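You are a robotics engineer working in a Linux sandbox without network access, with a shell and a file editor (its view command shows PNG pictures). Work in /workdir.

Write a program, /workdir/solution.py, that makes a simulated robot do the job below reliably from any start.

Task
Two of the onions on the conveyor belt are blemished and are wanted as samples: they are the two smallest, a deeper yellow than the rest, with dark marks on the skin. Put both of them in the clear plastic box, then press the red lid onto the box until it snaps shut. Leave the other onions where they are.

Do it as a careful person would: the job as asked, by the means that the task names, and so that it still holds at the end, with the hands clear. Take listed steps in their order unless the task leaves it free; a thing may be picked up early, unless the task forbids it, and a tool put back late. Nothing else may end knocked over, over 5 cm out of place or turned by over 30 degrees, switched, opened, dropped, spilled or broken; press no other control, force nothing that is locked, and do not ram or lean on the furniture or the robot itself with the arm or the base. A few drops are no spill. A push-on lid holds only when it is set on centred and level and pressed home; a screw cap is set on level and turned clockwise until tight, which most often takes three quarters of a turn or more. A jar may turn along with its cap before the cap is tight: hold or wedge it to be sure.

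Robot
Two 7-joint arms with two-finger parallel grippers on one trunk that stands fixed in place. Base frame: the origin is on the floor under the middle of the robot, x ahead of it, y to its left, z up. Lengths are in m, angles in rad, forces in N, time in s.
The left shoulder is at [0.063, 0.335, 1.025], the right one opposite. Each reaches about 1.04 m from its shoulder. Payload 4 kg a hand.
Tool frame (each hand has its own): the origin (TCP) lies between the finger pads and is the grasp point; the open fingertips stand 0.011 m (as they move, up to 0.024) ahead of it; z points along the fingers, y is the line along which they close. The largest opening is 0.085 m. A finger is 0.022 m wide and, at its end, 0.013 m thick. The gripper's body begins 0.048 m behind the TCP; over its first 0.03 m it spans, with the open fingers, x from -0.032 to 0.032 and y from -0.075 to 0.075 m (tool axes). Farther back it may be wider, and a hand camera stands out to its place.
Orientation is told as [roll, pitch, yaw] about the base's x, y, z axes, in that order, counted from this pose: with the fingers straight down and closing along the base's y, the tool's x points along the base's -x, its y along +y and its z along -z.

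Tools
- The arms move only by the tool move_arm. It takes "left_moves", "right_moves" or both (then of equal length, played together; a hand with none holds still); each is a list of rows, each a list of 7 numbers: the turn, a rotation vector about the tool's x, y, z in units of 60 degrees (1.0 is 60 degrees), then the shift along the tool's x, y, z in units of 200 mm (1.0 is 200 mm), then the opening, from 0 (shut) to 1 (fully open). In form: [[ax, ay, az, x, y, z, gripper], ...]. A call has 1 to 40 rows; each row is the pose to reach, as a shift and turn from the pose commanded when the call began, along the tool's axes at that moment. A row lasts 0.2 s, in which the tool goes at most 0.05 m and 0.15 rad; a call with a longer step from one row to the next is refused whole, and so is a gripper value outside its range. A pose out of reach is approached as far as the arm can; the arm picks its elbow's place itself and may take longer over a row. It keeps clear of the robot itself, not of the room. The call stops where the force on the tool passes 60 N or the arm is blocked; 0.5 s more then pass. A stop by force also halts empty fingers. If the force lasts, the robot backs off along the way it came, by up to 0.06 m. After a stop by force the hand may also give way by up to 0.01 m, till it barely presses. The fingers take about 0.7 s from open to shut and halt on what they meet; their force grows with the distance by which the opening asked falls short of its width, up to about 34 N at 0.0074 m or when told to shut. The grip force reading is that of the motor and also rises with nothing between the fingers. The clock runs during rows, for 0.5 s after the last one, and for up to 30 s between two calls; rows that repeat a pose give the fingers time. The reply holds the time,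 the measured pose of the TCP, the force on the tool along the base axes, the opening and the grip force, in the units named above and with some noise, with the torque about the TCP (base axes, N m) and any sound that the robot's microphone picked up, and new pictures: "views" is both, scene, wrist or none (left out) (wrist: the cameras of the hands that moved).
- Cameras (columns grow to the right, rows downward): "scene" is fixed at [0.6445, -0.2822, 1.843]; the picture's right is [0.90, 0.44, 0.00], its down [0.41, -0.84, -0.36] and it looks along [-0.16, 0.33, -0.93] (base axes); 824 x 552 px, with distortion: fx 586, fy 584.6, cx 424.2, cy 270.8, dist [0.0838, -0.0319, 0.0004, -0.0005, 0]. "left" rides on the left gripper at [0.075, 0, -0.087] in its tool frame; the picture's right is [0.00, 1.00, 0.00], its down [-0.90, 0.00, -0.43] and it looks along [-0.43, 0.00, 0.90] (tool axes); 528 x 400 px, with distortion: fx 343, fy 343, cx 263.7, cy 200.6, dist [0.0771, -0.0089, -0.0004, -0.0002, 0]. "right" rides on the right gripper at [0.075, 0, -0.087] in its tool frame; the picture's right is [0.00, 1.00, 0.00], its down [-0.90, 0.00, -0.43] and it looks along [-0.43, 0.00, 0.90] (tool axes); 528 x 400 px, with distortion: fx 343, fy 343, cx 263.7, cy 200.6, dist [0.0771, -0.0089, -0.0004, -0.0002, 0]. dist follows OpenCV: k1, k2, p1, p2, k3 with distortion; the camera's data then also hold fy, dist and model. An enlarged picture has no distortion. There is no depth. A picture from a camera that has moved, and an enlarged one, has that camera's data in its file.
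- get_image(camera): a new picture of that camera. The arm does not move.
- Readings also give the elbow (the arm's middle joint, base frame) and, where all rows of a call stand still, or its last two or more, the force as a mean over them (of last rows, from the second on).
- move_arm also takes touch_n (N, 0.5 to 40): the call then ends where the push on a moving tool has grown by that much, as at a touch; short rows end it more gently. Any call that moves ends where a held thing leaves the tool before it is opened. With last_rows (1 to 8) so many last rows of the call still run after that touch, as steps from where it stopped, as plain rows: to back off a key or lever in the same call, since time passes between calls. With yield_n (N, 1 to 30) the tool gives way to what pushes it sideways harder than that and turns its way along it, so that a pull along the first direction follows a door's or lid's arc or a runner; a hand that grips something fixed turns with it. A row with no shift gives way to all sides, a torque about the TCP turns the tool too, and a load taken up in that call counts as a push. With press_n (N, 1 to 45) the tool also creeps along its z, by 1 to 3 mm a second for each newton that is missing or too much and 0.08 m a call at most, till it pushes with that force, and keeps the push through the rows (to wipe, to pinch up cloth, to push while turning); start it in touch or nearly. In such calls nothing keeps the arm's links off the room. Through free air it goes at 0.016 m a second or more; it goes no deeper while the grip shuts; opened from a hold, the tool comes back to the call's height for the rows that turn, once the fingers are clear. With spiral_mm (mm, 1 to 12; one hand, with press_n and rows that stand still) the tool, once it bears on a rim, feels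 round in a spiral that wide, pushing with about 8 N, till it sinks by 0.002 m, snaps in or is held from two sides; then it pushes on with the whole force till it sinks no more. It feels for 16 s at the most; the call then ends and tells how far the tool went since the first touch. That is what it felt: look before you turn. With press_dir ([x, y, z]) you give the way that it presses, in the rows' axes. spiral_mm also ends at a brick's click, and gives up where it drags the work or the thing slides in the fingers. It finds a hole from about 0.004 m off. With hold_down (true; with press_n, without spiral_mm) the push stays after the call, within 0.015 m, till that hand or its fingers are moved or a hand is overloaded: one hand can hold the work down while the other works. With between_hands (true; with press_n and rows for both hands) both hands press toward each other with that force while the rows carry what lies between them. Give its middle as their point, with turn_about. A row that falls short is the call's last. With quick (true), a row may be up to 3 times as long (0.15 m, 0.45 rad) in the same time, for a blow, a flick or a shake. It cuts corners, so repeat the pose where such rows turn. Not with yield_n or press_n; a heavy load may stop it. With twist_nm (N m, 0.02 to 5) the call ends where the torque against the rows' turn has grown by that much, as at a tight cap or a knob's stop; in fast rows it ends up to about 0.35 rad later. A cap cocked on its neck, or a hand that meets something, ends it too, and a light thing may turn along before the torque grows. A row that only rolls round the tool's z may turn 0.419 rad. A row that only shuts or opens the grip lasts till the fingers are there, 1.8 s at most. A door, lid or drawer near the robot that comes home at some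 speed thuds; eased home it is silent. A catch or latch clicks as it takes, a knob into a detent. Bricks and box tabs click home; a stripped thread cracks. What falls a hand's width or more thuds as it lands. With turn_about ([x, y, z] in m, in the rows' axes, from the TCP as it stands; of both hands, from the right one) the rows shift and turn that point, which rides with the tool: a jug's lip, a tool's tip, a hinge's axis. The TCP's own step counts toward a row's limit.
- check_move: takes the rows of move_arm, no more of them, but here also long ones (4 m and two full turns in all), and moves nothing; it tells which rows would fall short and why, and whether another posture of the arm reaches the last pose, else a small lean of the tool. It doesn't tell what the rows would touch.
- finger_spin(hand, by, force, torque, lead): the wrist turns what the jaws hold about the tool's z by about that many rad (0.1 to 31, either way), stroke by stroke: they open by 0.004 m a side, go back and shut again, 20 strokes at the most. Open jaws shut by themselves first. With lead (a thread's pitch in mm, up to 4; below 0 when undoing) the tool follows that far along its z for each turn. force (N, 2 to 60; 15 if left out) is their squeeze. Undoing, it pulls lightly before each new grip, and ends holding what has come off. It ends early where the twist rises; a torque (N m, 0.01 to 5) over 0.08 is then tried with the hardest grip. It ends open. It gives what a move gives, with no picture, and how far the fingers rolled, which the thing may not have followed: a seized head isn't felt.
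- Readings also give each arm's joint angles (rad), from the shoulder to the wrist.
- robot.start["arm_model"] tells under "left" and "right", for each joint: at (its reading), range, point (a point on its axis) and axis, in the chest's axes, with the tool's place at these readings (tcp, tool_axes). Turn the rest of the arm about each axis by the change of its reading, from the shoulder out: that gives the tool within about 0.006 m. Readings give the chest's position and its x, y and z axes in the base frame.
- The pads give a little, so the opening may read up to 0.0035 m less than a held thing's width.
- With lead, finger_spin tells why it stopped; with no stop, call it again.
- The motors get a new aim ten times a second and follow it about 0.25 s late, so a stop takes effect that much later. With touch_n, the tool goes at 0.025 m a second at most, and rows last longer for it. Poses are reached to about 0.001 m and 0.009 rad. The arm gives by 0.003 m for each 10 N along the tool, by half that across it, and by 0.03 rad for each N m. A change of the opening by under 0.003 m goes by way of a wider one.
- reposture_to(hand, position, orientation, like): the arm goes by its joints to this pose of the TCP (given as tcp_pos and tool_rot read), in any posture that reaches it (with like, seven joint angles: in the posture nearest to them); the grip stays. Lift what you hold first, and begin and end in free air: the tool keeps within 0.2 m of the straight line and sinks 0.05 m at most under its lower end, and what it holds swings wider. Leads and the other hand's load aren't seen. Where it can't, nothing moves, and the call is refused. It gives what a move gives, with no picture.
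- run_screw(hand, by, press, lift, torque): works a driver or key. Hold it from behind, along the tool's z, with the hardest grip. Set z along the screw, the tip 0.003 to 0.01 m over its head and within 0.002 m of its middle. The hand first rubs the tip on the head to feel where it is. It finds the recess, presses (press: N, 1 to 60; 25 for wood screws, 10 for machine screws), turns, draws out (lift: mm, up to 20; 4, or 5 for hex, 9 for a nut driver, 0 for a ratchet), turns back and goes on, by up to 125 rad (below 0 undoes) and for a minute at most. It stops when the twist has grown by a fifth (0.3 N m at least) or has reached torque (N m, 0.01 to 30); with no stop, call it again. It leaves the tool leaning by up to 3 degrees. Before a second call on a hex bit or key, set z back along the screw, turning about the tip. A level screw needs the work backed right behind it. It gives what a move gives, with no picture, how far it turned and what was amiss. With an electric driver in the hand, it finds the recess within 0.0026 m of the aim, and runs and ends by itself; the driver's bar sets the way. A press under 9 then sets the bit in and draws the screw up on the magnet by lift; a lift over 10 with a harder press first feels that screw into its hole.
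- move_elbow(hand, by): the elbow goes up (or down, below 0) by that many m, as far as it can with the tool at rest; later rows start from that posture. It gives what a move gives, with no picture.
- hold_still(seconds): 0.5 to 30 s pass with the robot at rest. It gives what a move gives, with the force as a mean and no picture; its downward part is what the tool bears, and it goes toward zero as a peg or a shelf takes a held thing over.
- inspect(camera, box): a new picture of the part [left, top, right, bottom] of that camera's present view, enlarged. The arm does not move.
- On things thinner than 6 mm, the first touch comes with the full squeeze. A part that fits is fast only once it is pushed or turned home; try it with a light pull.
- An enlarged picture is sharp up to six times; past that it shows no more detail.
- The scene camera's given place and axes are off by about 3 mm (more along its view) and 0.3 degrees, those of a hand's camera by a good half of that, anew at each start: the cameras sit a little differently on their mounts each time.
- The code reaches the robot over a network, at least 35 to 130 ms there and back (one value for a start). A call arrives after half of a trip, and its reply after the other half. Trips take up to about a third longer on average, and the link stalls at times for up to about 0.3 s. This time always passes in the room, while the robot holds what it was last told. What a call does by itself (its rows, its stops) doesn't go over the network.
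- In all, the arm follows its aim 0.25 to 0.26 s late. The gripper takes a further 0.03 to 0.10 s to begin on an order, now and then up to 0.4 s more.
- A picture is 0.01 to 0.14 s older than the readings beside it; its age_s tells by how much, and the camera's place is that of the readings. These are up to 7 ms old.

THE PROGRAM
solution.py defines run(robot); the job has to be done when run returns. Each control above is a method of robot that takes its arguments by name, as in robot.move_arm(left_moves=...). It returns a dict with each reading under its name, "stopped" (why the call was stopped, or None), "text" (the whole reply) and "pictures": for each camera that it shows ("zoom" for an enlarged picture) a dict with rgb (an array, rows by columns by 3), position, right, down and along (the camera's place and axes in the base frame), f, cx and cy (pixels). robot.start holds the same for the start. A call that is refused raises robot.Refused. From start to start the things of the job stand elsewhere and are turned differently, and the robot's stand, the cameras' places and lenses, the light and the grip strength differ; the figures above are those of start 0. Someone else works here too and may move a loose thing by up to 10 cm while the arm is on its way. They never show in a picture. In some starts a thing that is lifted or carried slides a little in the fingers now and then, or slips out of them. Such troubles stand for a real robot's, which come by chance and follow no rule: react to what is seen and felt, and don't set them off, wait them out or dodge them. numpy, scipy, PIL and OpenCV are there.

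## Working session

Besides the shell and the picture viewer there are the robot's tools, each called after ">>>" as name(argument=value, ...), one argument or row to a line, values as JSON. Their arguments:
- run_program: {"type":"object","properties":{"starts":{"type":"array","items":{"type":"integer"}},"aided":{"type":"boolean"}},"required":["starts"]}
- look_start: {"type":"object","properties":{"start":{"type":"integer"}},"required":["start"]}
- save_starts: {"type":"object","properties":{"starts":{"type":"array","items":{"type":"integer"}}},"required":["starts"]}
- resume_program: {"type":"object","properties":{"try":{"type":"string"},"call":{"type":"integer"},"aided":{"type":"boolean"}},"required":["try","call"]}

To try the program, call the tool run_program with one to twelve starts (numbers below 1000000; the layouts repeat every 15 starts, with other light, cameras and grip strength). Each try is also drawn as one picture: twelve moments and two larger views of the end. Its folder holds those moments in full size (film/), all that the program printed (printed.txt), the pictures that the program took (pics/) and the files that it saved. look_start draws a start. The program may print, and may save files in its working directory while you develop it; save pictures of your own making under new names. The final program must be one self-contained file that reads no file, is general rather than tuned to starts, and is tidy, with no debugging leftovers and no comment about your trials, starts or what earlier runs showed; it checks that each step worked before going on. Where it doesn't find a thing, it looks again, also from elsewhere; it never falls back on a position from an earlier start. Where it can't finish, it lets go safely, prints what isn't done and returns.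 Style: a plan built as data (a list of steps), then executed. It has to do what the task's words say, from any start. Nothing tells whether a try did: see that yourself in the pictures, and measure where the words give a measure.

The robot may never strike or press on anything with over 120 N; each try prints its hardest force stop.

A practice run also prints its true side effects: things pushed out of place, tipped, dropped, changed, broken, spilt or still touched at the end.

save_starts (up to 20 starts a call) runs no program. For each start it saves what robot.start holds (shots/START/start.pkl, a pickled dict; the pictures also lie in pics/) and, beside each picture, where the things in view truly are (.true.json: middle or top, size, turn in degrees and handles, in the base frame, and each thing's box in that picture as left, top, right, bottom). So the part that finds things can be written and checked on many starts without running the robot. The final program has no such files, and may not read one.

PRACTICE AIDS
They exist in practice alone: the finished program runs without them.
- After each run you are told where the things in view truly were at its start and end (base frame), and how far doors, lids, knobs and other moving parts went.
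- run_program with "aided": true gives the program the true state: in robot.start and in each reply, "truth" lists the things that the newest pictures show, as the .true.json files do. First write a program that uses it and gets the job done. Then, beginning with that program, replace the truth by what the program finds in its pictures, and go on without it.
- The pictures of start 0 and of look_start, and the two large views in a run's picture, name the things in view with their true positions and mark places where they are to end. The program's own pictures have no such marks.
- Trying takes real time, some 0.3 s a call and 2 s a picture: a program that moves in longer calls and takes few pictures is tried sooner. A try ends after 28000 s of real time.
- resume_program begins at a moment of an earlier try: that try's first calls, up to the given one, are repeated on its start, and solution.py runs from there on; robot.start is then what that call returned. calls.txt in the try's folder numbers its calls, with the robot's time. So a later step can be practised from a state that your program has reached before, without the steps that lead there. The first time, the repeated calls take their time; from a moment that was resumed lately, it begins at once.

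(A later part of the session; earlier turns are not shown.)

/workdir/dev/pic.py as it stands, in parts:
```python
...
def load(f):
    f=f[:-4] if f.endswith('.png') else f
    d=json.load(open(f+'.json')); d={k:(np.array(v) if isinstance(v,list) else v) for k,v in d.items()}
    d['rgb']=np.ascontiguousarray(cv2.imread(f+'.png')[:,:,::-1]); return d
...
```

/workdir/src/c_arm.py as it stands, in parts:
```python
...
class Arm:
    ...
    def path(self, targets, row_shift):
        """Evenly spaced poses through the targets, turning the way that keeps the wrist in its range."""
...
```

```bash
cd /workdir; cat src/e_job.py src/z_dbg.py build.py
```

```text
# ---------------------------------------------------------------- the job

SAMPLES_WANTED = 2
PRESS_FORCE = 22


def require(condition, problem):
    if not condition:
        raise Setback(problem)


def level_gap(a, b):
    return math.hypot(*(a.at - b.at)[:2])


def same_way(pose, like):
    return min(either_way(pose), key=lambda option: option.gap(like)[1])


def merged(old, new):
    return new + [onion for onion in old if all(level_gap(onion, other) > 0.04 for other in new)]


def rank_samples(onions):
    """(score, onion), best first: small, deep yellow and marked onions score over 1, sound ones under 0."""
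    usual_yellow = np.median([onion.yellow for onion in onions]) if onions else 0
    scores = [(onion.yellow - usual_yellow) / 0.04 + (0.034 - max(onion.radius, 0.032)) / 0.00125
              + min(onion.marks, 0.05) / 0.05 for onion in onions]
    return sorted(zip(scores, onions), key=lambda pair: -pair[0])


@dataclass
class Load:
    """What a hand holds: where it was taken from, and the opening that lets it go."""
    arm: Arm
    taken_at: Pose
    width: float
    open_width: float

    @property
    def held(self):
        return self.arm.width > 0.6 * self.width


class Job:
    def __init__(self, robot):
        self.link = Link(robot)
        self.arms = [Arm(self.link, side) for side in ("left", "right")]
        self.scene = Scene(NOMINAL_BELT_Z, None, None, [])
        self.samples, self.sound = [], []
        self.boxed = 0
        self.load = None
        self.lid_is_set = self.lid_is_shut = False

    # ---- getting about

    def travel(self, arm, target):
        """Go up, across above everything on the belt, and gently down again."""
        above = arm.raised(target, self.scene.carry_z)
        arm.move(arm.raised(arm.pose, self.scene.carry_z), above)
        if above.at[2] > target.at[2] + 0.001:
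            require(not arm.feel(target, 4, 0.01), "something is in the hand's way")

    def park(self, arm):
        place = arm.shoulder + (0.24, 0.245 * arm.outward, 0.175)
        if np.linalg.norm(arm.pose.at - place) > 0.03:
            self.travel(arm, Pose(place, tool_axes(arm.heading(place) + math.pi)))

    def use(self, arm, opening=FULL_OPENING):
        """Make room for one hand."""
        for other in self.arms:
            if other is not arm:
                self.park(other)
        arm.grip = opening
        return arm

    def nearest_arm(self, point):
        return min(self.arms, key=lambda arm: np.linalg.norm(point - arm.shoulder))

    def look_from(self, arm, point, standoff):
        self.travel(self.use(arm), arm.raised(arm.aimed_at(point, standoff), self.scene.carry_z))
        return arm.picture()

    def take_hold(self, arm, width, tolerance):
        open_width = arm.grip
        arm.set_grip(0.0)
        self.load = Load(arm, arm.pose, arm.width, open_width)
        dbg('HOLD', arm.side, arm.width, arm.reading('finger_force'))  #dbg
        require(abs(arm.width - width) < tolerance, f"the jaws shut to {arm.width:.3f} m instead of {width:.3f} m")

    def release(self, open_width):
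        self.load.arm.set_grip(open_width)
        self.load = None

    def let_go(self):
        """Put back whatever is still held."""
        if self.load and self.load.held and self.load.width > 0.005:
            arm, place = self.load.arm, self.load.taken_at
            if np.linalg.norm(arm.pose.at - place.at) > 0.005:
                arm.move(arm.raised(arm.pose, self.scene.carry_z), arm.raised(place, self.scene.carry_z))
                arm.feel(place, 3)
            self.release(self.load.open_width)
        self.load = None

    def clear_hands(self):
        self.let_go()
        for arm in self.arms:
            self.park(arm)

    # ---- looking

    def views(self):
        """The scene camera's picture, then the hands' own from over each part of the belt."""
        self.clear_hands()
        yield self.link.picture("scene")
        for arm, (x, y) in itertools.product(self.arms, ((0.64, 0.35), (0.86, 0.35), (0.86, 0.08), (0.64, 0.08))):
            yield self.look_from(arm, np.array([x, y * arm.outward, self.scene.belt_z]), 0.33)

    def survey(self):
        """Find the lid, the box and the samples that are still on the belt."""
        scene, lid, box, onions = self.scene, None, None, []
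        for picture in self.views():
            lid = lid or find_lid(picture, WORK_AREA, scene.belt_z + LID_HEIGHT)
            if lid and self.covers_box(lid):
                scene.lid = lid
                self.look_at_lid(self.nearest_arm(lid.at))
                return
            box = box or find_box(picture, WORK_AREA, scene.belt_z + BOX_HEIGHT)
            if box:
                scene.box, scene.belt_z = box, box.at[2] - BOX_HEIGHT
            scene.onions = onions = merged(onions, find_onions(picture, WORK_AREA, scene.belt_z))
            if lid and box and self.single_out_samples(max(self.boxed, len(scene.boxed))):
                break
        require(lid and box, "the box or the lid is not to be seen")
        scene.lid = lid
        self.look_into_box(self.nearest_arm(box.at))
        self.single_out_samples(self.boxed)
        if self.boxed + len(self.samples) == SAMPLES_WANTED:
            self.sound = [onion for onion in scene.loose if onion not in self.samples]

    def single_out_samples(self, boxed):
        """Name the samples among the loose onions; returns whether they stand out beyond doubt."""
        missing = max(0, SAMPLES_WANTED - boxed)
        ranked = [(score, onion) for score, onion in rank_samples(self.scene.loose)
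                  if all(level_gap(onion, other) > 0.025 for other in self.sound)]
        dbg('ranked', ' '.join('%.1f(%.2f,%.2f)' % (s, *o.at[:2]) for s, o in ranked))  #dbg
        self.samples = [onion for score, onion in ranked[:missing] if score > 0.3]
        scores = [score for score, _ in ranked] + [-1.0] * (missing + 1)
        return not missing or scores[missing - 1] > max(0.6, scores[missing] + 0.8)

    def covers_box(self, lid):
        return (self.boxed >= SAMPLES_WANTED and lid.at[2] > self.scene.belt_z + 0.07
                and level_gap(lid, self.scene.box) < 0.14)

    def look_into_box(self, arm):
        """Measure the box closely, and with it the belt's height, and see which onions lie in it."""
        scene = self.scene
        picture = self.look_from(arm, scene.box.at, 0.18)
        box = find_box(picture, area_round(scene.box.at, 0.25), scene.box.at[2])
        require(box and level_gap(box, scene.box) < 0.04, "the box is not where it was")
        loose = scene.loose
        scene.box, scene.belt_z = box, box.at[2] - BOX_HEIGHT
        seen = find_onions(picture, area_round(box.at, 0.14), scene.belt_z + BOX_FLOOR)
        scene.onions = loose + [onion for onion in seen if scene.in_box(onion)]
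        self.boxed = max(self.boxed, len(scene.boxed))
        dbg_pose('box', box, 'sample box'); dbg_onions(scene.boxed)  #dbg

    def look_at_lid(self, arm):
        scene = self.scene
        picture = self.look_from(arm, scene.lid.at, 0.18)
        lid = find_lid(picture, area_round(scene.lid.at, 0.3), scene.lid.at[2])
        require(lid and level_gap(lid, scene.lid) < 0.04, "the lid is not where it was")
        scene.lid = lid
        seated = lid_over_box(scene.box, 0, 0)
        self.lid_is_set = (abs(lid.at[2] - seated.at[2]) < 0.008 and lid.tilt < RAD(4) and (
            self.link.heard_snap or level_gap(lid, seated) < 0.012 and same_way(lid, seated).gap(seated)[1] < RAD(5)))
        dbg_pose('lid', lid, 'lid')  #dbg

    def find_again(self, picture, onion, tolerance):
        """Bring an onion's place, and those of its neighbours, up to date."""
        scene = self.scene
        seen = find_onions(picture, area_round(onion.at, 0.16), scene.belt_z)
        match = min(seen, key=lambda other: level_gap(other, onion), default=None)
        dbg_onions(seen)  #dbg
        require(match and level_gap(match, onion) < tolerance, "the onion is not where it was")
        onion.at = match.at
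        for other in scene.loose:
            twin = min(seen, key=lambda candidate: level_gap(candidate, other))
            if level_gap(twin, other) < 0.03:
                other.at = twin.at

    def box_beside_load(self, arm, picture):
        """Measure the box from over it with a thing in the hand; returns how far it was off."""
        known = self.scene.box
        box = follow_box(picture, known)
        require(box, "the box is not where it was")
        self.scene.box = box
        dbg_pose('box beside load', box, 'sample box'); dbg_held(arm)  #dbg
        return level_gap(box, known) + 0.1 * self.scene.box.gap(known)[1]

    # ---- the samples

    def put_sample_in_box(self):
        require(self.samples, "no blemished onion is to be seen")
        onion, count = self.samples[0], self.boxed
        releases = {arm: choose_release(arm, self.scene, SAMPLE_RADIUS) for arm in self.arms}
        arm = min(self.arms, key=lambda arm: choose_grasp(arm, self.scene, onion).cost + releases[arm].cost)
        require(releases[arm].pose, "the box is out of reach")
        self.pick_onion(arm, onion)
        self.place_onion(arm, releases[arm].pose)
        self.look_into_box(arm)
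        require(self.boxed > count, "the onion is not in the box")

    def pick_onion(self, arm, onion):
        self.find_again(self.look_from(arm, onion.at, 0.15), onion, 0.025)
        grasp = choose_grasp(arm, self.scene, onion)
        require(grasp.pose, "the onion is out of reach")
        dbg('grasp', arm.side, 'cost %.2f lean %.0f' % (grasp.cost, math.degrees(grasp.pose.tilt)))  #dbg
        self.travel(arm, grasp.pose.shifted(UP * ONION_HOVER))
        self.find_again(arm.picture(), onion, 0.01)
        target = Pose(onion.at, grasp.pose.axes)
        arm.settle(target.shifted(UP * 0.055))
        arm.feel(target, 3, 0.008)
        require(arm.pose.gap(target)[0] < 0.012, "the fingers met something on the way to the onion")
        self.take_hold(arm, 2 * SAMPLE_RADIUS, 0.012)
        self.samples.remove(onion)
        self.scene.onions.remove(onion)

    def place_onion(self, arm, target):
        in_box = self.scene.box.inverse() * target
        for _ in range(3):
            self.travel(arm, arm.raised(self.scene.box * in_box, self.scene.carry_z))
            picture = arm.picture()
            picture.hide(arm.pose.to_base(ball_points(0.04)))
            if self.box_beside_load(arm, picture) < 0.012:
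                break
        else:
            raise Setback("the box does not keep its place")
        target = self.scene.box * in_box
        require(arm.reaches(target), "the box has moved out of reach")
        arm.settle(arm.raised(target, self.scene.carry_z - 0.01))
        arm.feel(target, 3, 0.008)
        dbg('release short by %.4f, width %.4f' % (arm.pose.gap(target)[0], arm.width))  #dbg
        require(self.load.held, "the onion slipped out")
        require(arm.pose.gap(target)[0] < 0.025, "the hand met something on the way into the box")
        self.release(arm.width + RELEASE_GAP + 0.002)
        arm.move(arm.raised(arm.pose, self.scene.carry_z), row_shift=0.015)

    # ---- the lid

    def set_lid_on_box(self):
        self.look_at_lid(self.choose_lid_hold().arm)
        hold = self.choose_lid_hold()
        self.scene.box = hold.box
        self.pick_lid(hold)
        self.hook_lid(hold.arm, self.line_up_lid(hold.arm, hold.pinch))
        self.look_at_lid(hold.arm)
        require(self.lid_is_set, "the lid does not lie centred and level on the box")

    def choose_lid_hold(self):
        hold = choose_pinch(self.arms, self.scene)
        require(hold.cost < math.inf, "no hand reaches both the lid and the box")
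        dbg('pinch', hold.arm.side, 'cost %.2f lean %.0f' % (hold.cost, math.degrees(hold.pinch.tilt)))  #dbg
        return hold

    def pick_lid(self, hold):
        arm = self.use(hold.arm, PINCH_OPENING)
        self.travel(arm, (hold.lid * hold.pinch).shifted(UP * PINCH_HOVER))
        fit = fit_contour(lid_contour, [arm.picture()], hold.lid, LEVEL)
        dbg_pose('lid close %.2f %.2f' % (fit.agreement, fit.in_view), fit.pose, 'lid')  #dbg
        require(fit.agreement > 0.7, "the lid is not where it was")
        target = fit.pose * hold.pinch
        arm.move(target.shifted(UP * 0.015))
        arm.settle(target.shifted(UP * 0.015))
        touched = arm.feel(target.shifted(UP * -0.009), 2, 0.0015)
        dbg('pinch touch', touched, 'dz %.4f' % (arm.pose.at[2] - target.at[2]))  #dbg
        require(touched and arm.pose.gap(target)[0] < 0.008, "the fingers did not find the lid's rim")
        self.take_hold(arm, LID_RIM_WIDTH - 0.002, 0.004)
        arm.move(arm.pose.shifted(UP * PINCH_HOVER), row_shift=0.01)

    def line_up_lid(self, arm, pinch):
        """See the lid and the box's near end in one picture; returns the tool's pose in the lid's frame."""
        for _ in range(3):
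            arm.move(arm.raised(arm.pose, self.scene.carry_z))
            arm.move(lid_showing_box(self.scene.box) * pinch, row_shift=0.03)
            picture = arm.picture()
            fit = fit_contour(lid_contour, [picture], arm.pose * pinch.inverse(), IN_THE_JAWS,
                              (0.012, 0.007, 0.004, 0.0025, 0.002))
            dbg_pose('lid held %.2f %.2f' % (fit.agreement, fit.in_view), fit.pose, 'lid')  #dbg
            dbg_gap('  in jaws', (arm.pose * pinch.inverse()), fit.pose)  #dbg
            require(self.load.held and fit.agreement > 0.6, "the lid has slipped in the fingers")
            if self.box_beside_load(arm, picture) < 0.012:
                return fit.pose.inverse() * arm.pose
        raise Setback("the box does not keep its place")

    def hook_lid(self, arm, pinch):
        """Hook the held end over the rim, which lines box and lid up, and swing the far end down."""
        box = self.scene.box
        arm.move(lid_over_box(box, 0.012, HOOK_TILT, 0.03) * pinch, row_shift=0.02)
        arm.settle(lid_over_box(box, 0.012, HOOK_TILT, 0.012) * pinch)
        expected = lid_over_box(box, 0.012, HOOK_TILT) * pinch
        touched = arm.feel(expected.shifted(UP * -0.008), 1.5, 0.0015)
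        lift = arm.pose.at[2] - expected.at[2]
        dbg('hook touch', touched, 'lift %.4f' % lift)  #dbg
        require(touched and self.load.held and lift < 0.008, "the lid's end did not go over the rim")
        arm.move(*[lid_over_box(box, overhang, HOOK_TILT * share, lift) * pinch
                   for overhang, share in ((0.0, 1), (-0.001, 0.75), (-0.002, 0.5), (-0.003, 0.25), (-0.004, 0))],
                 row_shift=0.002)
        dbg_force(arm)  #dbg
        self.release(PINCH_OPENING)
        arm.move(arm.pose.shifted(UP * PINCH_HOVER), row_shift=0.01)
        self.scene.lid = lid_over_box(box, -0.003, 0)

    def press_lid_shut(self):
        lid = self.scene.lid
        middle = lid.at - UP * LID_RECESS
        arm = self.use(self.nearest_arm(middle), 0.0)
        heading = arm.heading(middle)
        leans = [tool_axes(heading + math.pi, lean_toward(heading, RAD(lean))) for lean in range(0, 60, 4)]
        poses = [Pose(middle - fingertip(0) * axes[:, 2], axes) for axes in leans]
        target = next((pose for pose in poses if arm.reaches(pose.shifted(UP * 0.03))), None)
        require(target, "the box is out of reach")
        self.travel(arm, target.shifted(UP * 0.025))
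        fit = fit_contour(lid_contour, [arm.picture()], lid, LEVEL)
        require(fit.agreement > 0.6, "the lid is not where it was")
        require(arm.feel(target.shifted(UP * -0.01), 2, 0.002), "the fingers did not find the lid")
        dbg('press touch z %.4f' % arm.pose.at[2])  #dbg
        arm.play([arm.pose] * 8, press_n=PRESS_FORCE, press_dir=(-UP @ arm.pose.axes).tolist())
        dbg_force(arm)  #dbg
        arm.play(arm.path([arm.pose.shifted(UP * 0.07)], 0.015))
        self.look_at_lid(arm)
        self.lid_is_shut = self.lid_is_set = self.lid_is_set and self.link.heard_snap
        require(self.lid_is_shut, "the lid did not snap shut")


@dataclass
class Step:
    goal: str
    action: Callable
    is_done: Callable
    tries: int


PLAN = [
    Step("the first blemished onion is in the box", Job.put_sample_in_box, lambda job: job.boxed >= 1, 8),
    Step("the second blemished onion is in the box", Job.put_sample_in_box, lambda job: job.boxed >= 2, 8),
    Step("the lid lies centred and level on the box", Job.set_lid_on_box, lambda job: job.lid_is_set, 10),
    Step("the lid has snapped shut", Job.press_lid_shut, lambda job: job.lid_is_shut, 5),
]


def attempt(action, job):
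    try:
        action(job)
    except Setback as setback:
        print(f"Setback: {setback}.")
        dbg('SETBACK', setback)  #dbg
        return False
    return True


def run(robot):
    job = Job(robot)
    tries_left = {step.goal: step.tries for step in PLAN}
    up_to_date = False
    while up_to_date or any(attempt(Job.survey, job) for _ in range(3)):
        step = next((step for step in PLAN if not step.is_done(job)), None)
        if step is None or tries_left[step.goal] == 0:
            break
        tries_left[step.goal] -= 1
        dbg('STEP', step.goal)  #dbg
        up_to_date = attempt(step.action, job)
    any(attempt(Job.clear_hands, job) for _ in range(3))
    undone = [step.goal for step in PLAN if not step.is_done(job)]
    print("Not achieved: " + "; ".join(undone) + "." if undone else "Both samples are in the box and the lid is shut.")


DBG = {'t': 0.0, 'truth': [], 'n': 0}


def dbg(*a):
    with open('log.txt', 'a') as f:
        print('[%3d %5.1f]' % (DBG['n'], DBG['t']), *a, file=f)


def dbg_reply(control, arguments, reply):
    DBG['t'] = reply.get('time_s', DBG['t'])
    DBG['n'] += 1
    if control == 'get_image':
        import pickle
        keep = {k: v for k, v in reply.items() if k != 'pictures'}
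        keep['camera'] = arguments['camera']
        keep['picture'] = {k: v for k, v in reply['pictures'][arguments['camera']].items() if k != 'rgb'}
        keep['png'] = cv2.imencode('.png', np.asarray(reply['pictures'][arguments['camera']]['rgb']))[1]
        with open('p%03d.pkl' % DBG['n'], 'wb') as f:
            pickle.dump(keep, f)
    if reply.get('truth'):
        DBG['truth'] = reply['truth']
    for line in reply['text'].splitlines():
        if control == 'get_image' or line.startswith(('left_', 'right_', 'chest', 'time', 'left joints', 'right joints')):
            continue
        if 'changed by as much as was asked' not in line:
            dbg('  >', line[:200])


def dbg_pose(tag, pose, name):
    s = '%s at %s yaw %.1f tilt %.1f' % (tag, np.round(pose.at, 4), math.degrees(pose.yaw), math.degrees(pose.tilt))
    for t in DBG['truth']:
        if t['name'] == name:
            c = np.array(t['centre'])
            e = pose.to_base((0, 0, -0.049 if name != 'lid' else -0.0085)) - c
            s += ' | err %s yaw %.1f true tilt %s' % (np.round(e * 1000, 1), (math.degrees(pose.yaw) - t['yaw'] + 90) % 180 - 90, t['tilt'])
    dbg(s)


def dbg_gap(tag, a, b):
    d = a.inverse() * b
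    dbg(tag, np.round(d.at * 1000, 1), np.round(np.degrees(Rotation.from_matrix(d.axes).as_rotvec()), 1))


def dbg_onions(onions):
    out = []
    for o in onions:
        s = '(%.3f,%.3f) d%.1f y%.2f m%.2f e%.2f' % (*o.at[:2], o.radius * 2000, o.yellow, o.marks, o.clear_edge)
        for t in DBG['truth']:
            e = o.at - t['centre']
            if 'onion' in t['name'] and np.linalg.norm(e) < 0.04:
                s += ' %s%s' % ('*' if 'blem' in t['name'] else '', np.round(e * 1000).astype(int))
        out.append(s)
    dbg('  onions', ' ; '.join(out))


def dbg_force(arm):
    dbg('  at', arm.reading('tcp_pos'), 'F', arm.reading('ft_force'), 'T', arm.reading('torque'), 'w', arm.reading('opening'))


def dbg_held(arm):
    for t in DBG['truth']:
        e = arm.pose.to_local(np.array(t['centre']))
        if 'onion' in t['name'] and np.linalg.norm(e) < 0.04:
            dbg('  onion in tool', np.round(e * 1000, 1))
import sys,re
final=len(sys.argv)>1
s=''.join(open(f'/workdir/src/{n}.py').read() for n in('a_head','b_vision','c_arm','d_plan','e_job'))
if final: s=''.join(l for l in s.splitlines(True) if not l.rstrip().endswith('#dbg'))
else: s+=open('/workdir/src/z_dbg.py').read()
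compile(s,'solution.py','exec')
open('/workdir/solution.py','w').write(s)
print(len(s.splitlines()),'lines')
```

```bash
cd /workdir; cut -c1-420 runs/020_start8/log.txt | head -90; ls runs/020_start8; cat dev/m.py dev/pic.py dev/lay.py
```

```text
[  5  16.8]   find_lid 1.00 1.00
[  5  16.8]   find_box 0.76 1.00
[  5  16.8] ranked 6.1(1.12,-0.28) 5.8(0.86,-0.28) 1.2(0.80,0.22) -0.5(0.78,0.04) -0.8(0.72,-0.47) -1.5(0.87,-0.48) -1.8(0.91,-0.01) -2.1(0.86,-0.11) -3.5(0.86,-0.56)
[  7  26.9]   find_box 0.93 1.00
[  7  26.9] box at [0.5988 0.0622 0.9503] yaw 95.2 tilt 0.0 | err [ 0.8 -0.8  2.3] yaw 0.2 true tilt 0
[  7  26.9]   onions 
[  7  26.9] ranked 6.1(1.12,-0.28) 5.8(0.86,-0.28) 1.2(0.80,0.22) -0.5(0.78,0.04) -0.8(0.72,-0.47) -1.5(0.87,-0.48) -1.8(0.91,-0.01) -2.1(0.86,-0.11) -3.5(0.86,-0.56)
[  7  26.9] STEP the first blemished onion is in the box
[  9  41.4]   onions 
[  9  41.4] SETBACK the onion is not where it was
[ 12  48.5]   find_lid 1.00 1.00
[ 12  48.5]   find_box 0.75 1.00
[ 12  48.5] ranked 5.9(0.86,-0.28) -0.1(1.13,-0.30)
[ 14  57.8] ranked 5.9(0.86,-0.28) -0.1(1.13,-0.30)
[ 16  60.1] ranked 5.9(0.86,-0.28) -0.1(1.13,-0.30)
[ 18  62.5] ranked 2.7(0.86,-0.28) -3.3(1.13,-0.30)
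[ 20  66.4] ranked 2.7(0.86,-0.28) -3.3(1.13,-0.30)
[ 23  73.7] ranked 2.4(0.86,-0.28) -3.5(1.13,-0.30)
[ 25  76.0] ranked 4.3(0.86,-0.27) -4.0(1.13,-0.30)
[ 27  80.7] ranked 5.0(0.86,-0.27) -3.5(1.13,-0.30)
[ 29  83.0] ranked 5.0(0.86,-0.27) -3.5(1.13,-0.30)
[ 32  91.1]   find_box 0.93 1.00
[ 32  91.1] box at [0.599  0.0622 0.9499] yaw 95.1 tilt 0.0 | err [ 1.  -0.8  1.9] yaw 0.1 true tilt 0
[ 32  91.1]   onions 
[ 32  91.1] ranked 5.0(0.86,-0.27) -3.5(1.13,-0.30)
[ 32  91.1] STEP the first blemished onion is in the box
[ 35 109.4]   onions (0.860,-0.274) d66.1 y0.26 m0.07 e0.95 *[2 3 3] ; (0.867,-0.105) d73.9 y0.23 m0.00 e0.60 [ 2 -2  1]
[ 35 109.4] grasp right cost 0.32 lean 25
[ 38 115.5]   onions (0.860,-0.275) d66.6 y0.34 m0.08 e0.98 *[2 2 3]
[ 41 121.9] HOLD right 0.0639 32.5
[ 43 125.9]   follow_box 0.97 0.26
[ 43 125.9] box beside load at [0.5999 0.0653 0.9499] yaw 95.2 tilt 0.0 | err [1.9 2.3 1.9] yaw 0.2 true tilt 0
[ 43 125.9]   onion in tool [-2.9 -0.2  1.8]
[ 46 133.6] release short by 0.0006, width 0.0639
[ 50 139.7]   find_box 0.91 1.00
[ 50 139.7] box at [0.599  0.066  0.9497] yaw 95.3 tilt 0.0 | err [1.  3.  1.7] yaw 0.3 true tilt 0
[ 50 139.7]   onions (0.583,0.091) d65.8 y0.28 m0.00 e0.98 *[0 4 3]
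[ 50 139.7] STEP the second blemished onion is in the box
[ 50 139.7] SETBACK no blemished onion is to be seen
[ 52 145.9]   find_lid 1.00 1.00
[ 52 145.9]   find_box 0.76 1.00
[ 52 145.9] ranked 
[ 54 154.4] ranked 
[ 56 156.8] ranked 
[ 58 159.5] ranked 
[ 60 163.4] ranked 
[ 63 170.6] ranked 
[ 65 173.0] ranked 
[ 67 178.2] ranked 
[ 69 180.7] ranked 
[ 72 188.7]   find_box 0.93 1.00
[ 72 188.7] box at [0.5991 0.0624 0.9499] yaw 95.1 tilt 0.0 | err [ 1.1 -0.6  1.9] yaw 0.1 true tilt 0
[ 72 188.7]   onions (0.583,0.087) d65.7 y0.28 m0.00 e0.98 *[0 0 3]
[ 72 188.7] ranked 
[ 72 188.7] STEP the second blemished onion is in the box
[ 72 188.7] SETBACK no blemished onion is to be seen
[ 74 194.3]   find_lid 1.00 1.00
[ 74 194.3]   find_box 0.75 1.00
[ 74 194.3] ranked 5.8(1.12,-0.28)
[ 76 203.4]   find_box 0.93 1.00
[ 76 203.4] box at [0.5991 0.0623 0.95  ] yaw 95.1 tilt 0.0 | err [ 1.1 -0.7  2. ] yaw 0.1 true tilt 0
[ 76 203.4]   onions (0.583,0.087) d65.6 y0.28 m0.00 e0.98 *[0 0 3]
[ 76 203.4] ranked 5.8(1.12,-0.28)
[ 76 203.4] STEP the second blemished onion is in the box
[ 78 217.4]   onions 
[ 78 217.4] SETBACK the onion is not where it was
[ 81 224.5]   find_lid 1.00 1.00
[ 81 224.5]   find_box 0.74 1.00
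[ 81 224.5] ranked 5.9(1.12,-0.28)
[ 83 233.7]   find_box 0.91 1.00
[ 83 233.7] box at [0.5988 0.0622 0.95  ] yaw 95.1 tilt 0.0 | err [ 0.8 -0.8  2. ] yaw 0.1 true tilt 0
[ 83 233.7]   onions (0.583,0.087) d65.7 y0.28 m0.00 e0.98 *[0 0 3]
[ 83 233.7] ranked 5.9(1.12,-0.28)
[ 83 233.7] STEP the second blemished onion is in the box
[ 85 248.3]   onions 
[ 85 248.3] SETBACK the onion is not where it was
[ 88 255.5]   find_lid 1.00 1.00
[ 88 255.5]   find_box 0.74 1.00
[ 88 255.5] ranked 
[ 90 264.3] ranked 
[ 92 266.7] ranked 
[ 94 269.3] ranked 
[ 96 273.1] ranked 
[ 99 280.4] ranked 
[101 282.7] ranked 
[103 287.2] ranked 
[105 290.1] ranked 
[108 298.3]   find_box 0.93 1.00
[108 298.3] box at [0.5989 0.0624 0.95  ] yaw 95.1 tilt 0.0 | err [ 0.9 -0.6  2. ] yaw 0.1 true tilt 0
[108 298.3]   onions (0.583,0.087) d65.7 y0.28 m0.01 e0.98 *[0 0 3]
calls.txt
film
film.png
log.txt
p005.pkl
p007.pkl
p009.pkl
p012.pkl
p014.pkl
p016.pkl
p018.pkl
p020.pkl
p023.pkl
p025.pkl
p027.pkl
p029.pkl
p032.pkl
p035.pkl
p038.pkl
p043.pkl
p050.pkl
p052.pkl
p054.pkl
p056.pkl
p058.pkl
p060.pkl
p063.pkl
p065.pkl
p067.pkl
p069.pkl
p072.pkl
p074.pkl
p076.pkl
p078.pkl
p081.pkl
p083.pkl
p085.pkl
p088.pkl
p090.pkl
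p092.pkl
p094.pkl
p096.pkl
p099.pkl
p101.pkl
p103.pkl
p105.pkl
p108.pkl
p110.pkl
p112.pkl
p114.pkl
p116.pkl
p118.pkl
p121.pkl
p123.pkl
p125.pkl
p127.pkl
p130.pkl
p132.pkl
p134.pkl
p136.pkl
p139.pkl
p141.pkl
p143.pkl
p145.pkl
p147.pkl
p150.pkl
p152.pkl
p154.pkl
p156.pkl
p159.pkl
p161.pkl
p163.pkl
pics
printed.txt
solution.py
import cv2,numpy as np,sys
# usage: m.py out cols height files...
out,cols,H=sys.argv[1],int(sys.argv[2]),int(sys.argv[3])
ims=[]
for f in sys.argv[4:]:
    im=cv2.imread(f); s=H/im.shape[0]
    im=cv2.resize(im,None,fx=s,fy=s,interpolation=cv2.INTER_AREA if s<1 else cv2.INTER_CUBIC)
    t=f.split('/'); cv2.putText(im,(t[1] if len(t)>2 else '')+' '+t[-1][:-4],(4,16),0,0.5,(0,255,0),1)
    ims.append(im)
W=max(i.shape[1] for i in ims);H=max(i.shape[0] for i in ims)
ims=[cv2.copyMakeBorder(i,0,H-i.shape[0],0,W-i.shape[1],0) for i in ims]
while len(ims)%cols: ims.append(ims[0]*0)
cv2.imwrite(out,np.vstack([np.hstack(ims[i:i+cols]) for i in range(0,len(ims),cols)]))
import json,cv2,numpy as np
def load(f):
    f=f[:-4] if f.endswith('.png') else f
    d=json.load(open(f+'.json')); d={k:(np.array(v) if isinstance(v,list) else v) for k,v in d.items()}
    d['rgb']=np.ascontiguousarray(cv2.imread(f+'.png')[:,:,::-1]); return d
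def project(p,P):
    Q=(P-p['position'])@np.array([p['right'],p['down'],p['along']]).T
    x=Q[...,0]/Q[...,2];y=Q[...,1]/Q[...,2]
    k1,k2,p1,p2,k3=p.get('dist',np.zeros(5)); r=x*x+y*y; g=1+r*(k1+r*k2)
    return np.stack([p['f']*(x*g+2*p1*x*y+p2*(r+2*x*x))+p['cx'],p.get('fy',p['f'])*(y*g+p1*(r+2*y*y)+2*p2*x*y)+p['cy']],-1)
import json,pickle,numpy as np
def truth(i):
    T={}
    for j in range(i%15,80,15):
        for c in ['scene','left','right']:
            for t in json.load(open(f'shots/{j}/pics/000_{c}.true.json'))['things']: T[(t['name'],tuple(t['centre']))]=t
    return list(T.values())
if __name__=='__main__':
  for i in range(15):
    T=truth(i)
    print(i,' | '.join('%s %s %s'%(t['name'][:4],t['centre'][:2],t['yaw'] if t['name']=='sample box' else (t['size'] if 'on' in t['name'] else '')) for t in sorted(T,key=lambda t:t['name'])))
```

```bash
cd /workdir; cat > dev/pk.py <<'E'
import pickle,cv2,numpy as np,sys
def loadp(f):
    k=pickle.load(open(f,'rb')); p=dict(k['picture']); p['rgb']=cv2.imdecode(k['png'],1); k['pic']=p; return k
if __name__=='__main__':
    out,cols,H=sys.argv[1],int(sys.argv[2]),int(sys.argv[3]); ims=[]
    for f in sys.argv[4:]:
        im=np.ascontiguousarray(loadp(f)['pic']['rgb'][:,:,::-1]); s=H/im.shape[0]
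        im=cv2.resize(im,None,fx=s,fy=s,interpolation=cv2.INTER_AREA if s<1 else cv2.INTER_CUBIC)
        cv2.putText(im,f[5:-4],(4,16),0,0.5,(0,255,0),1); ims.append(im)
    W=max(i.shape[1] for i in ims);H=max(i.shape[0] for i in ims)
    ims=[cv2.copyMakeBorder(i,0,H-i.shape[0],0,W-i.shape[1],0) for i in ims]
    while len(ims)%cols: ims.append(ims[0]*0)
    cv2.imwrite(out,np.vstack([np.hstack(ims[i:i+cols]) for i in range(0,len(ims),cols)]))
E
python3 dev/pk.py /tmp/a.png 2 552 runs/020_start8/p005.pkl runs/020_start8/p012.pkl runs/020_start8/p009.pkl runs/020_start8/p018.pkl; python3 dev/lay.py | sed -n 9p
```

```text
8 blem [0.8, 0.225] [0.065, 0.064, 0.065] | blem [0.858, -0.277] [0.067, 0.065, 0.064] | lid [0.64, -0.307]  | samp [0.598, 0.063] 95.0
```

View /tmp/a.png

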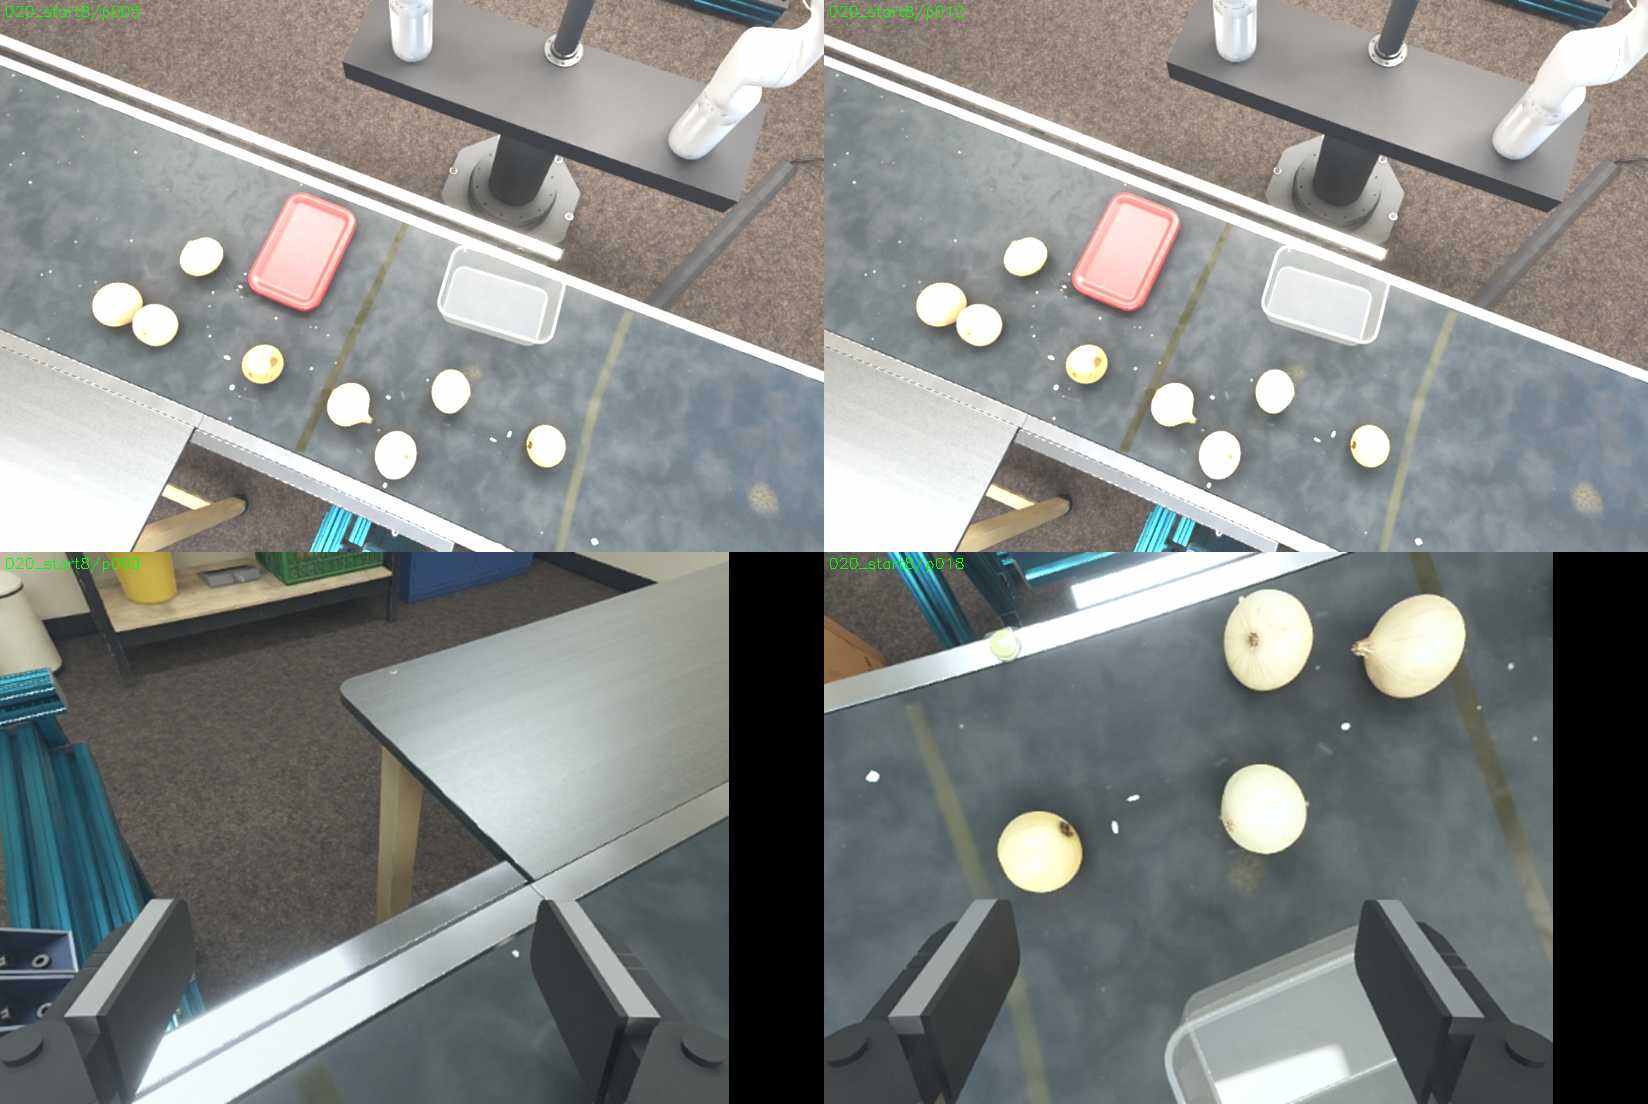

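```bash
cd /workdir; python3 - <<'E'
import sys; sys.path.insert(0,'dev')
from pk import loadp
k=loadp('runs/020_start8/p005.pkl')
for t in k['truth']: print(t)
import json
print(json.load(open('shots/8/pics/000_scene.true.json')))
E
nproc; ls runs/*/p*.pkl | wc -l; cat dev/tv.py | head -50
```

```text
{'name': 'blemished onion', 'centre': [0.8, 0.225, 0.882], 'size': [0.065, 0.064, 0.065], 'yaw': 32.0, 'tilt': 0, 'foot_top_z': [0.85, 0.915]}
{'name': 'sample box', 'centre': [0.598, 0.063, 0.899], 'size': [0.202, 0.132, 0.098], 'yaw': 95.0, 'tilt': 0, 'foot_top_z': [0.85, 0.948]}
{'name': 'blemished onion', 'centre': [0.858, -0.277, 0.882], 'size': [0.067, 0.065, 0.064], 'yaw': -180.0, 'tilt': 0, 'foot_top_z': [0.85, 0.914]}
{'time_s': 0.0, 'things': [{'name': 'blemished onion', 'centre': [0.8, 0.225, 0.882], 'size': [0.065, 0.064, 0.065], 'yaw': 32.0, 'tilt': 0, 'foot_top_z': [0.85, 0.915], 'box': [527, 425, 566, 467]}, {'name': 'sample box', 'centre': [0.598, 0.063, 0.899], 'size': [0.202, 0.132, 0.098], 'yaw': 95.0, 'tilt': 0, 'foot_top_z': [0.85, 0.948], 'box': [437, 245, 566, 346]}, {'name': 'blemished onion', 'centre': [0.858, -0.277, 0.882], 'size': [0.067, 0.065, 0.064], 'yaw': -180.0, 'tilt': 0, 'foot_top_z': [0.85, 0.914], 'box': [242, 345, 284, 383]}, {'name': 'lid', 'centre': [0.64, -0.307, 0.868], 'size': [0.21, 0.14, 0.017], 'yaw': 0.0, 'tilt': 0, 'foot_top_z': [0.86, 0.877], 'box': [248, 193, 355, 311]}]}
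2
262
import sys,pickle,json,time
exec(open('src/a_head.py').read()+open('src/b_vision.py').read())
def truth(i):
    T={}
    for j in range(i%15,80,15):
        for c in ['scene','left','right']:
            for t in json.load(open(f'shots/{j}/pics/000_{c}.true.json'))['things']: T[(t['name'],tuple(t['centre']))]=t
    return list(T.values())
what=sys.argv[1]
for i in range(80):
    p=Picture(pickle.load(open(f'shots/{i}/start.pkl','rb'))['pictures']['scene']); T=truth(i)
    t0=time.time()
    if what=='b':
        b=find_box(p,WORK_AREA,0.948,LEVEL_ANY_HEIGHT); l=find_lid(p,WORK_AREA,0.877,LEVEL_ANY_HEIGHT)
        s=''
        for f,n,z in((b,'sample box',0.948),(l,'lid',0.877)):
            t=[t for t in T if t['name']==n][0]
            if f is None: s+=' NONE'; continue
            s+=' | %5.1f %5.1f %5.1f %5.1f  %.2f %.2f'%(*(1000*(f.pose.at-[*t['centre'][:2],z])),(math.degrees(f.pose.yaw)-t['yaw']+90)%180-90,f.agreement,f.in_view)
        print(i,s,'%.1f'%(time.time()-t0))
    else:
        O=find_onions(p,WORK_AREA,0.85); B=[t['centre'] for t in T if t['name']=='blemished onion']
        O.sort(key=lambda o:o.radius)
        print(i,' '.join(('*' if min(np.linalg.norm(o.at-b) for b in B)<0.02 else '')+'%.1f/%.2f/%d/%.1f'%(o.radius*2000,o.yellow,o.marks*100,o.clear_edge) for o in O))
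```

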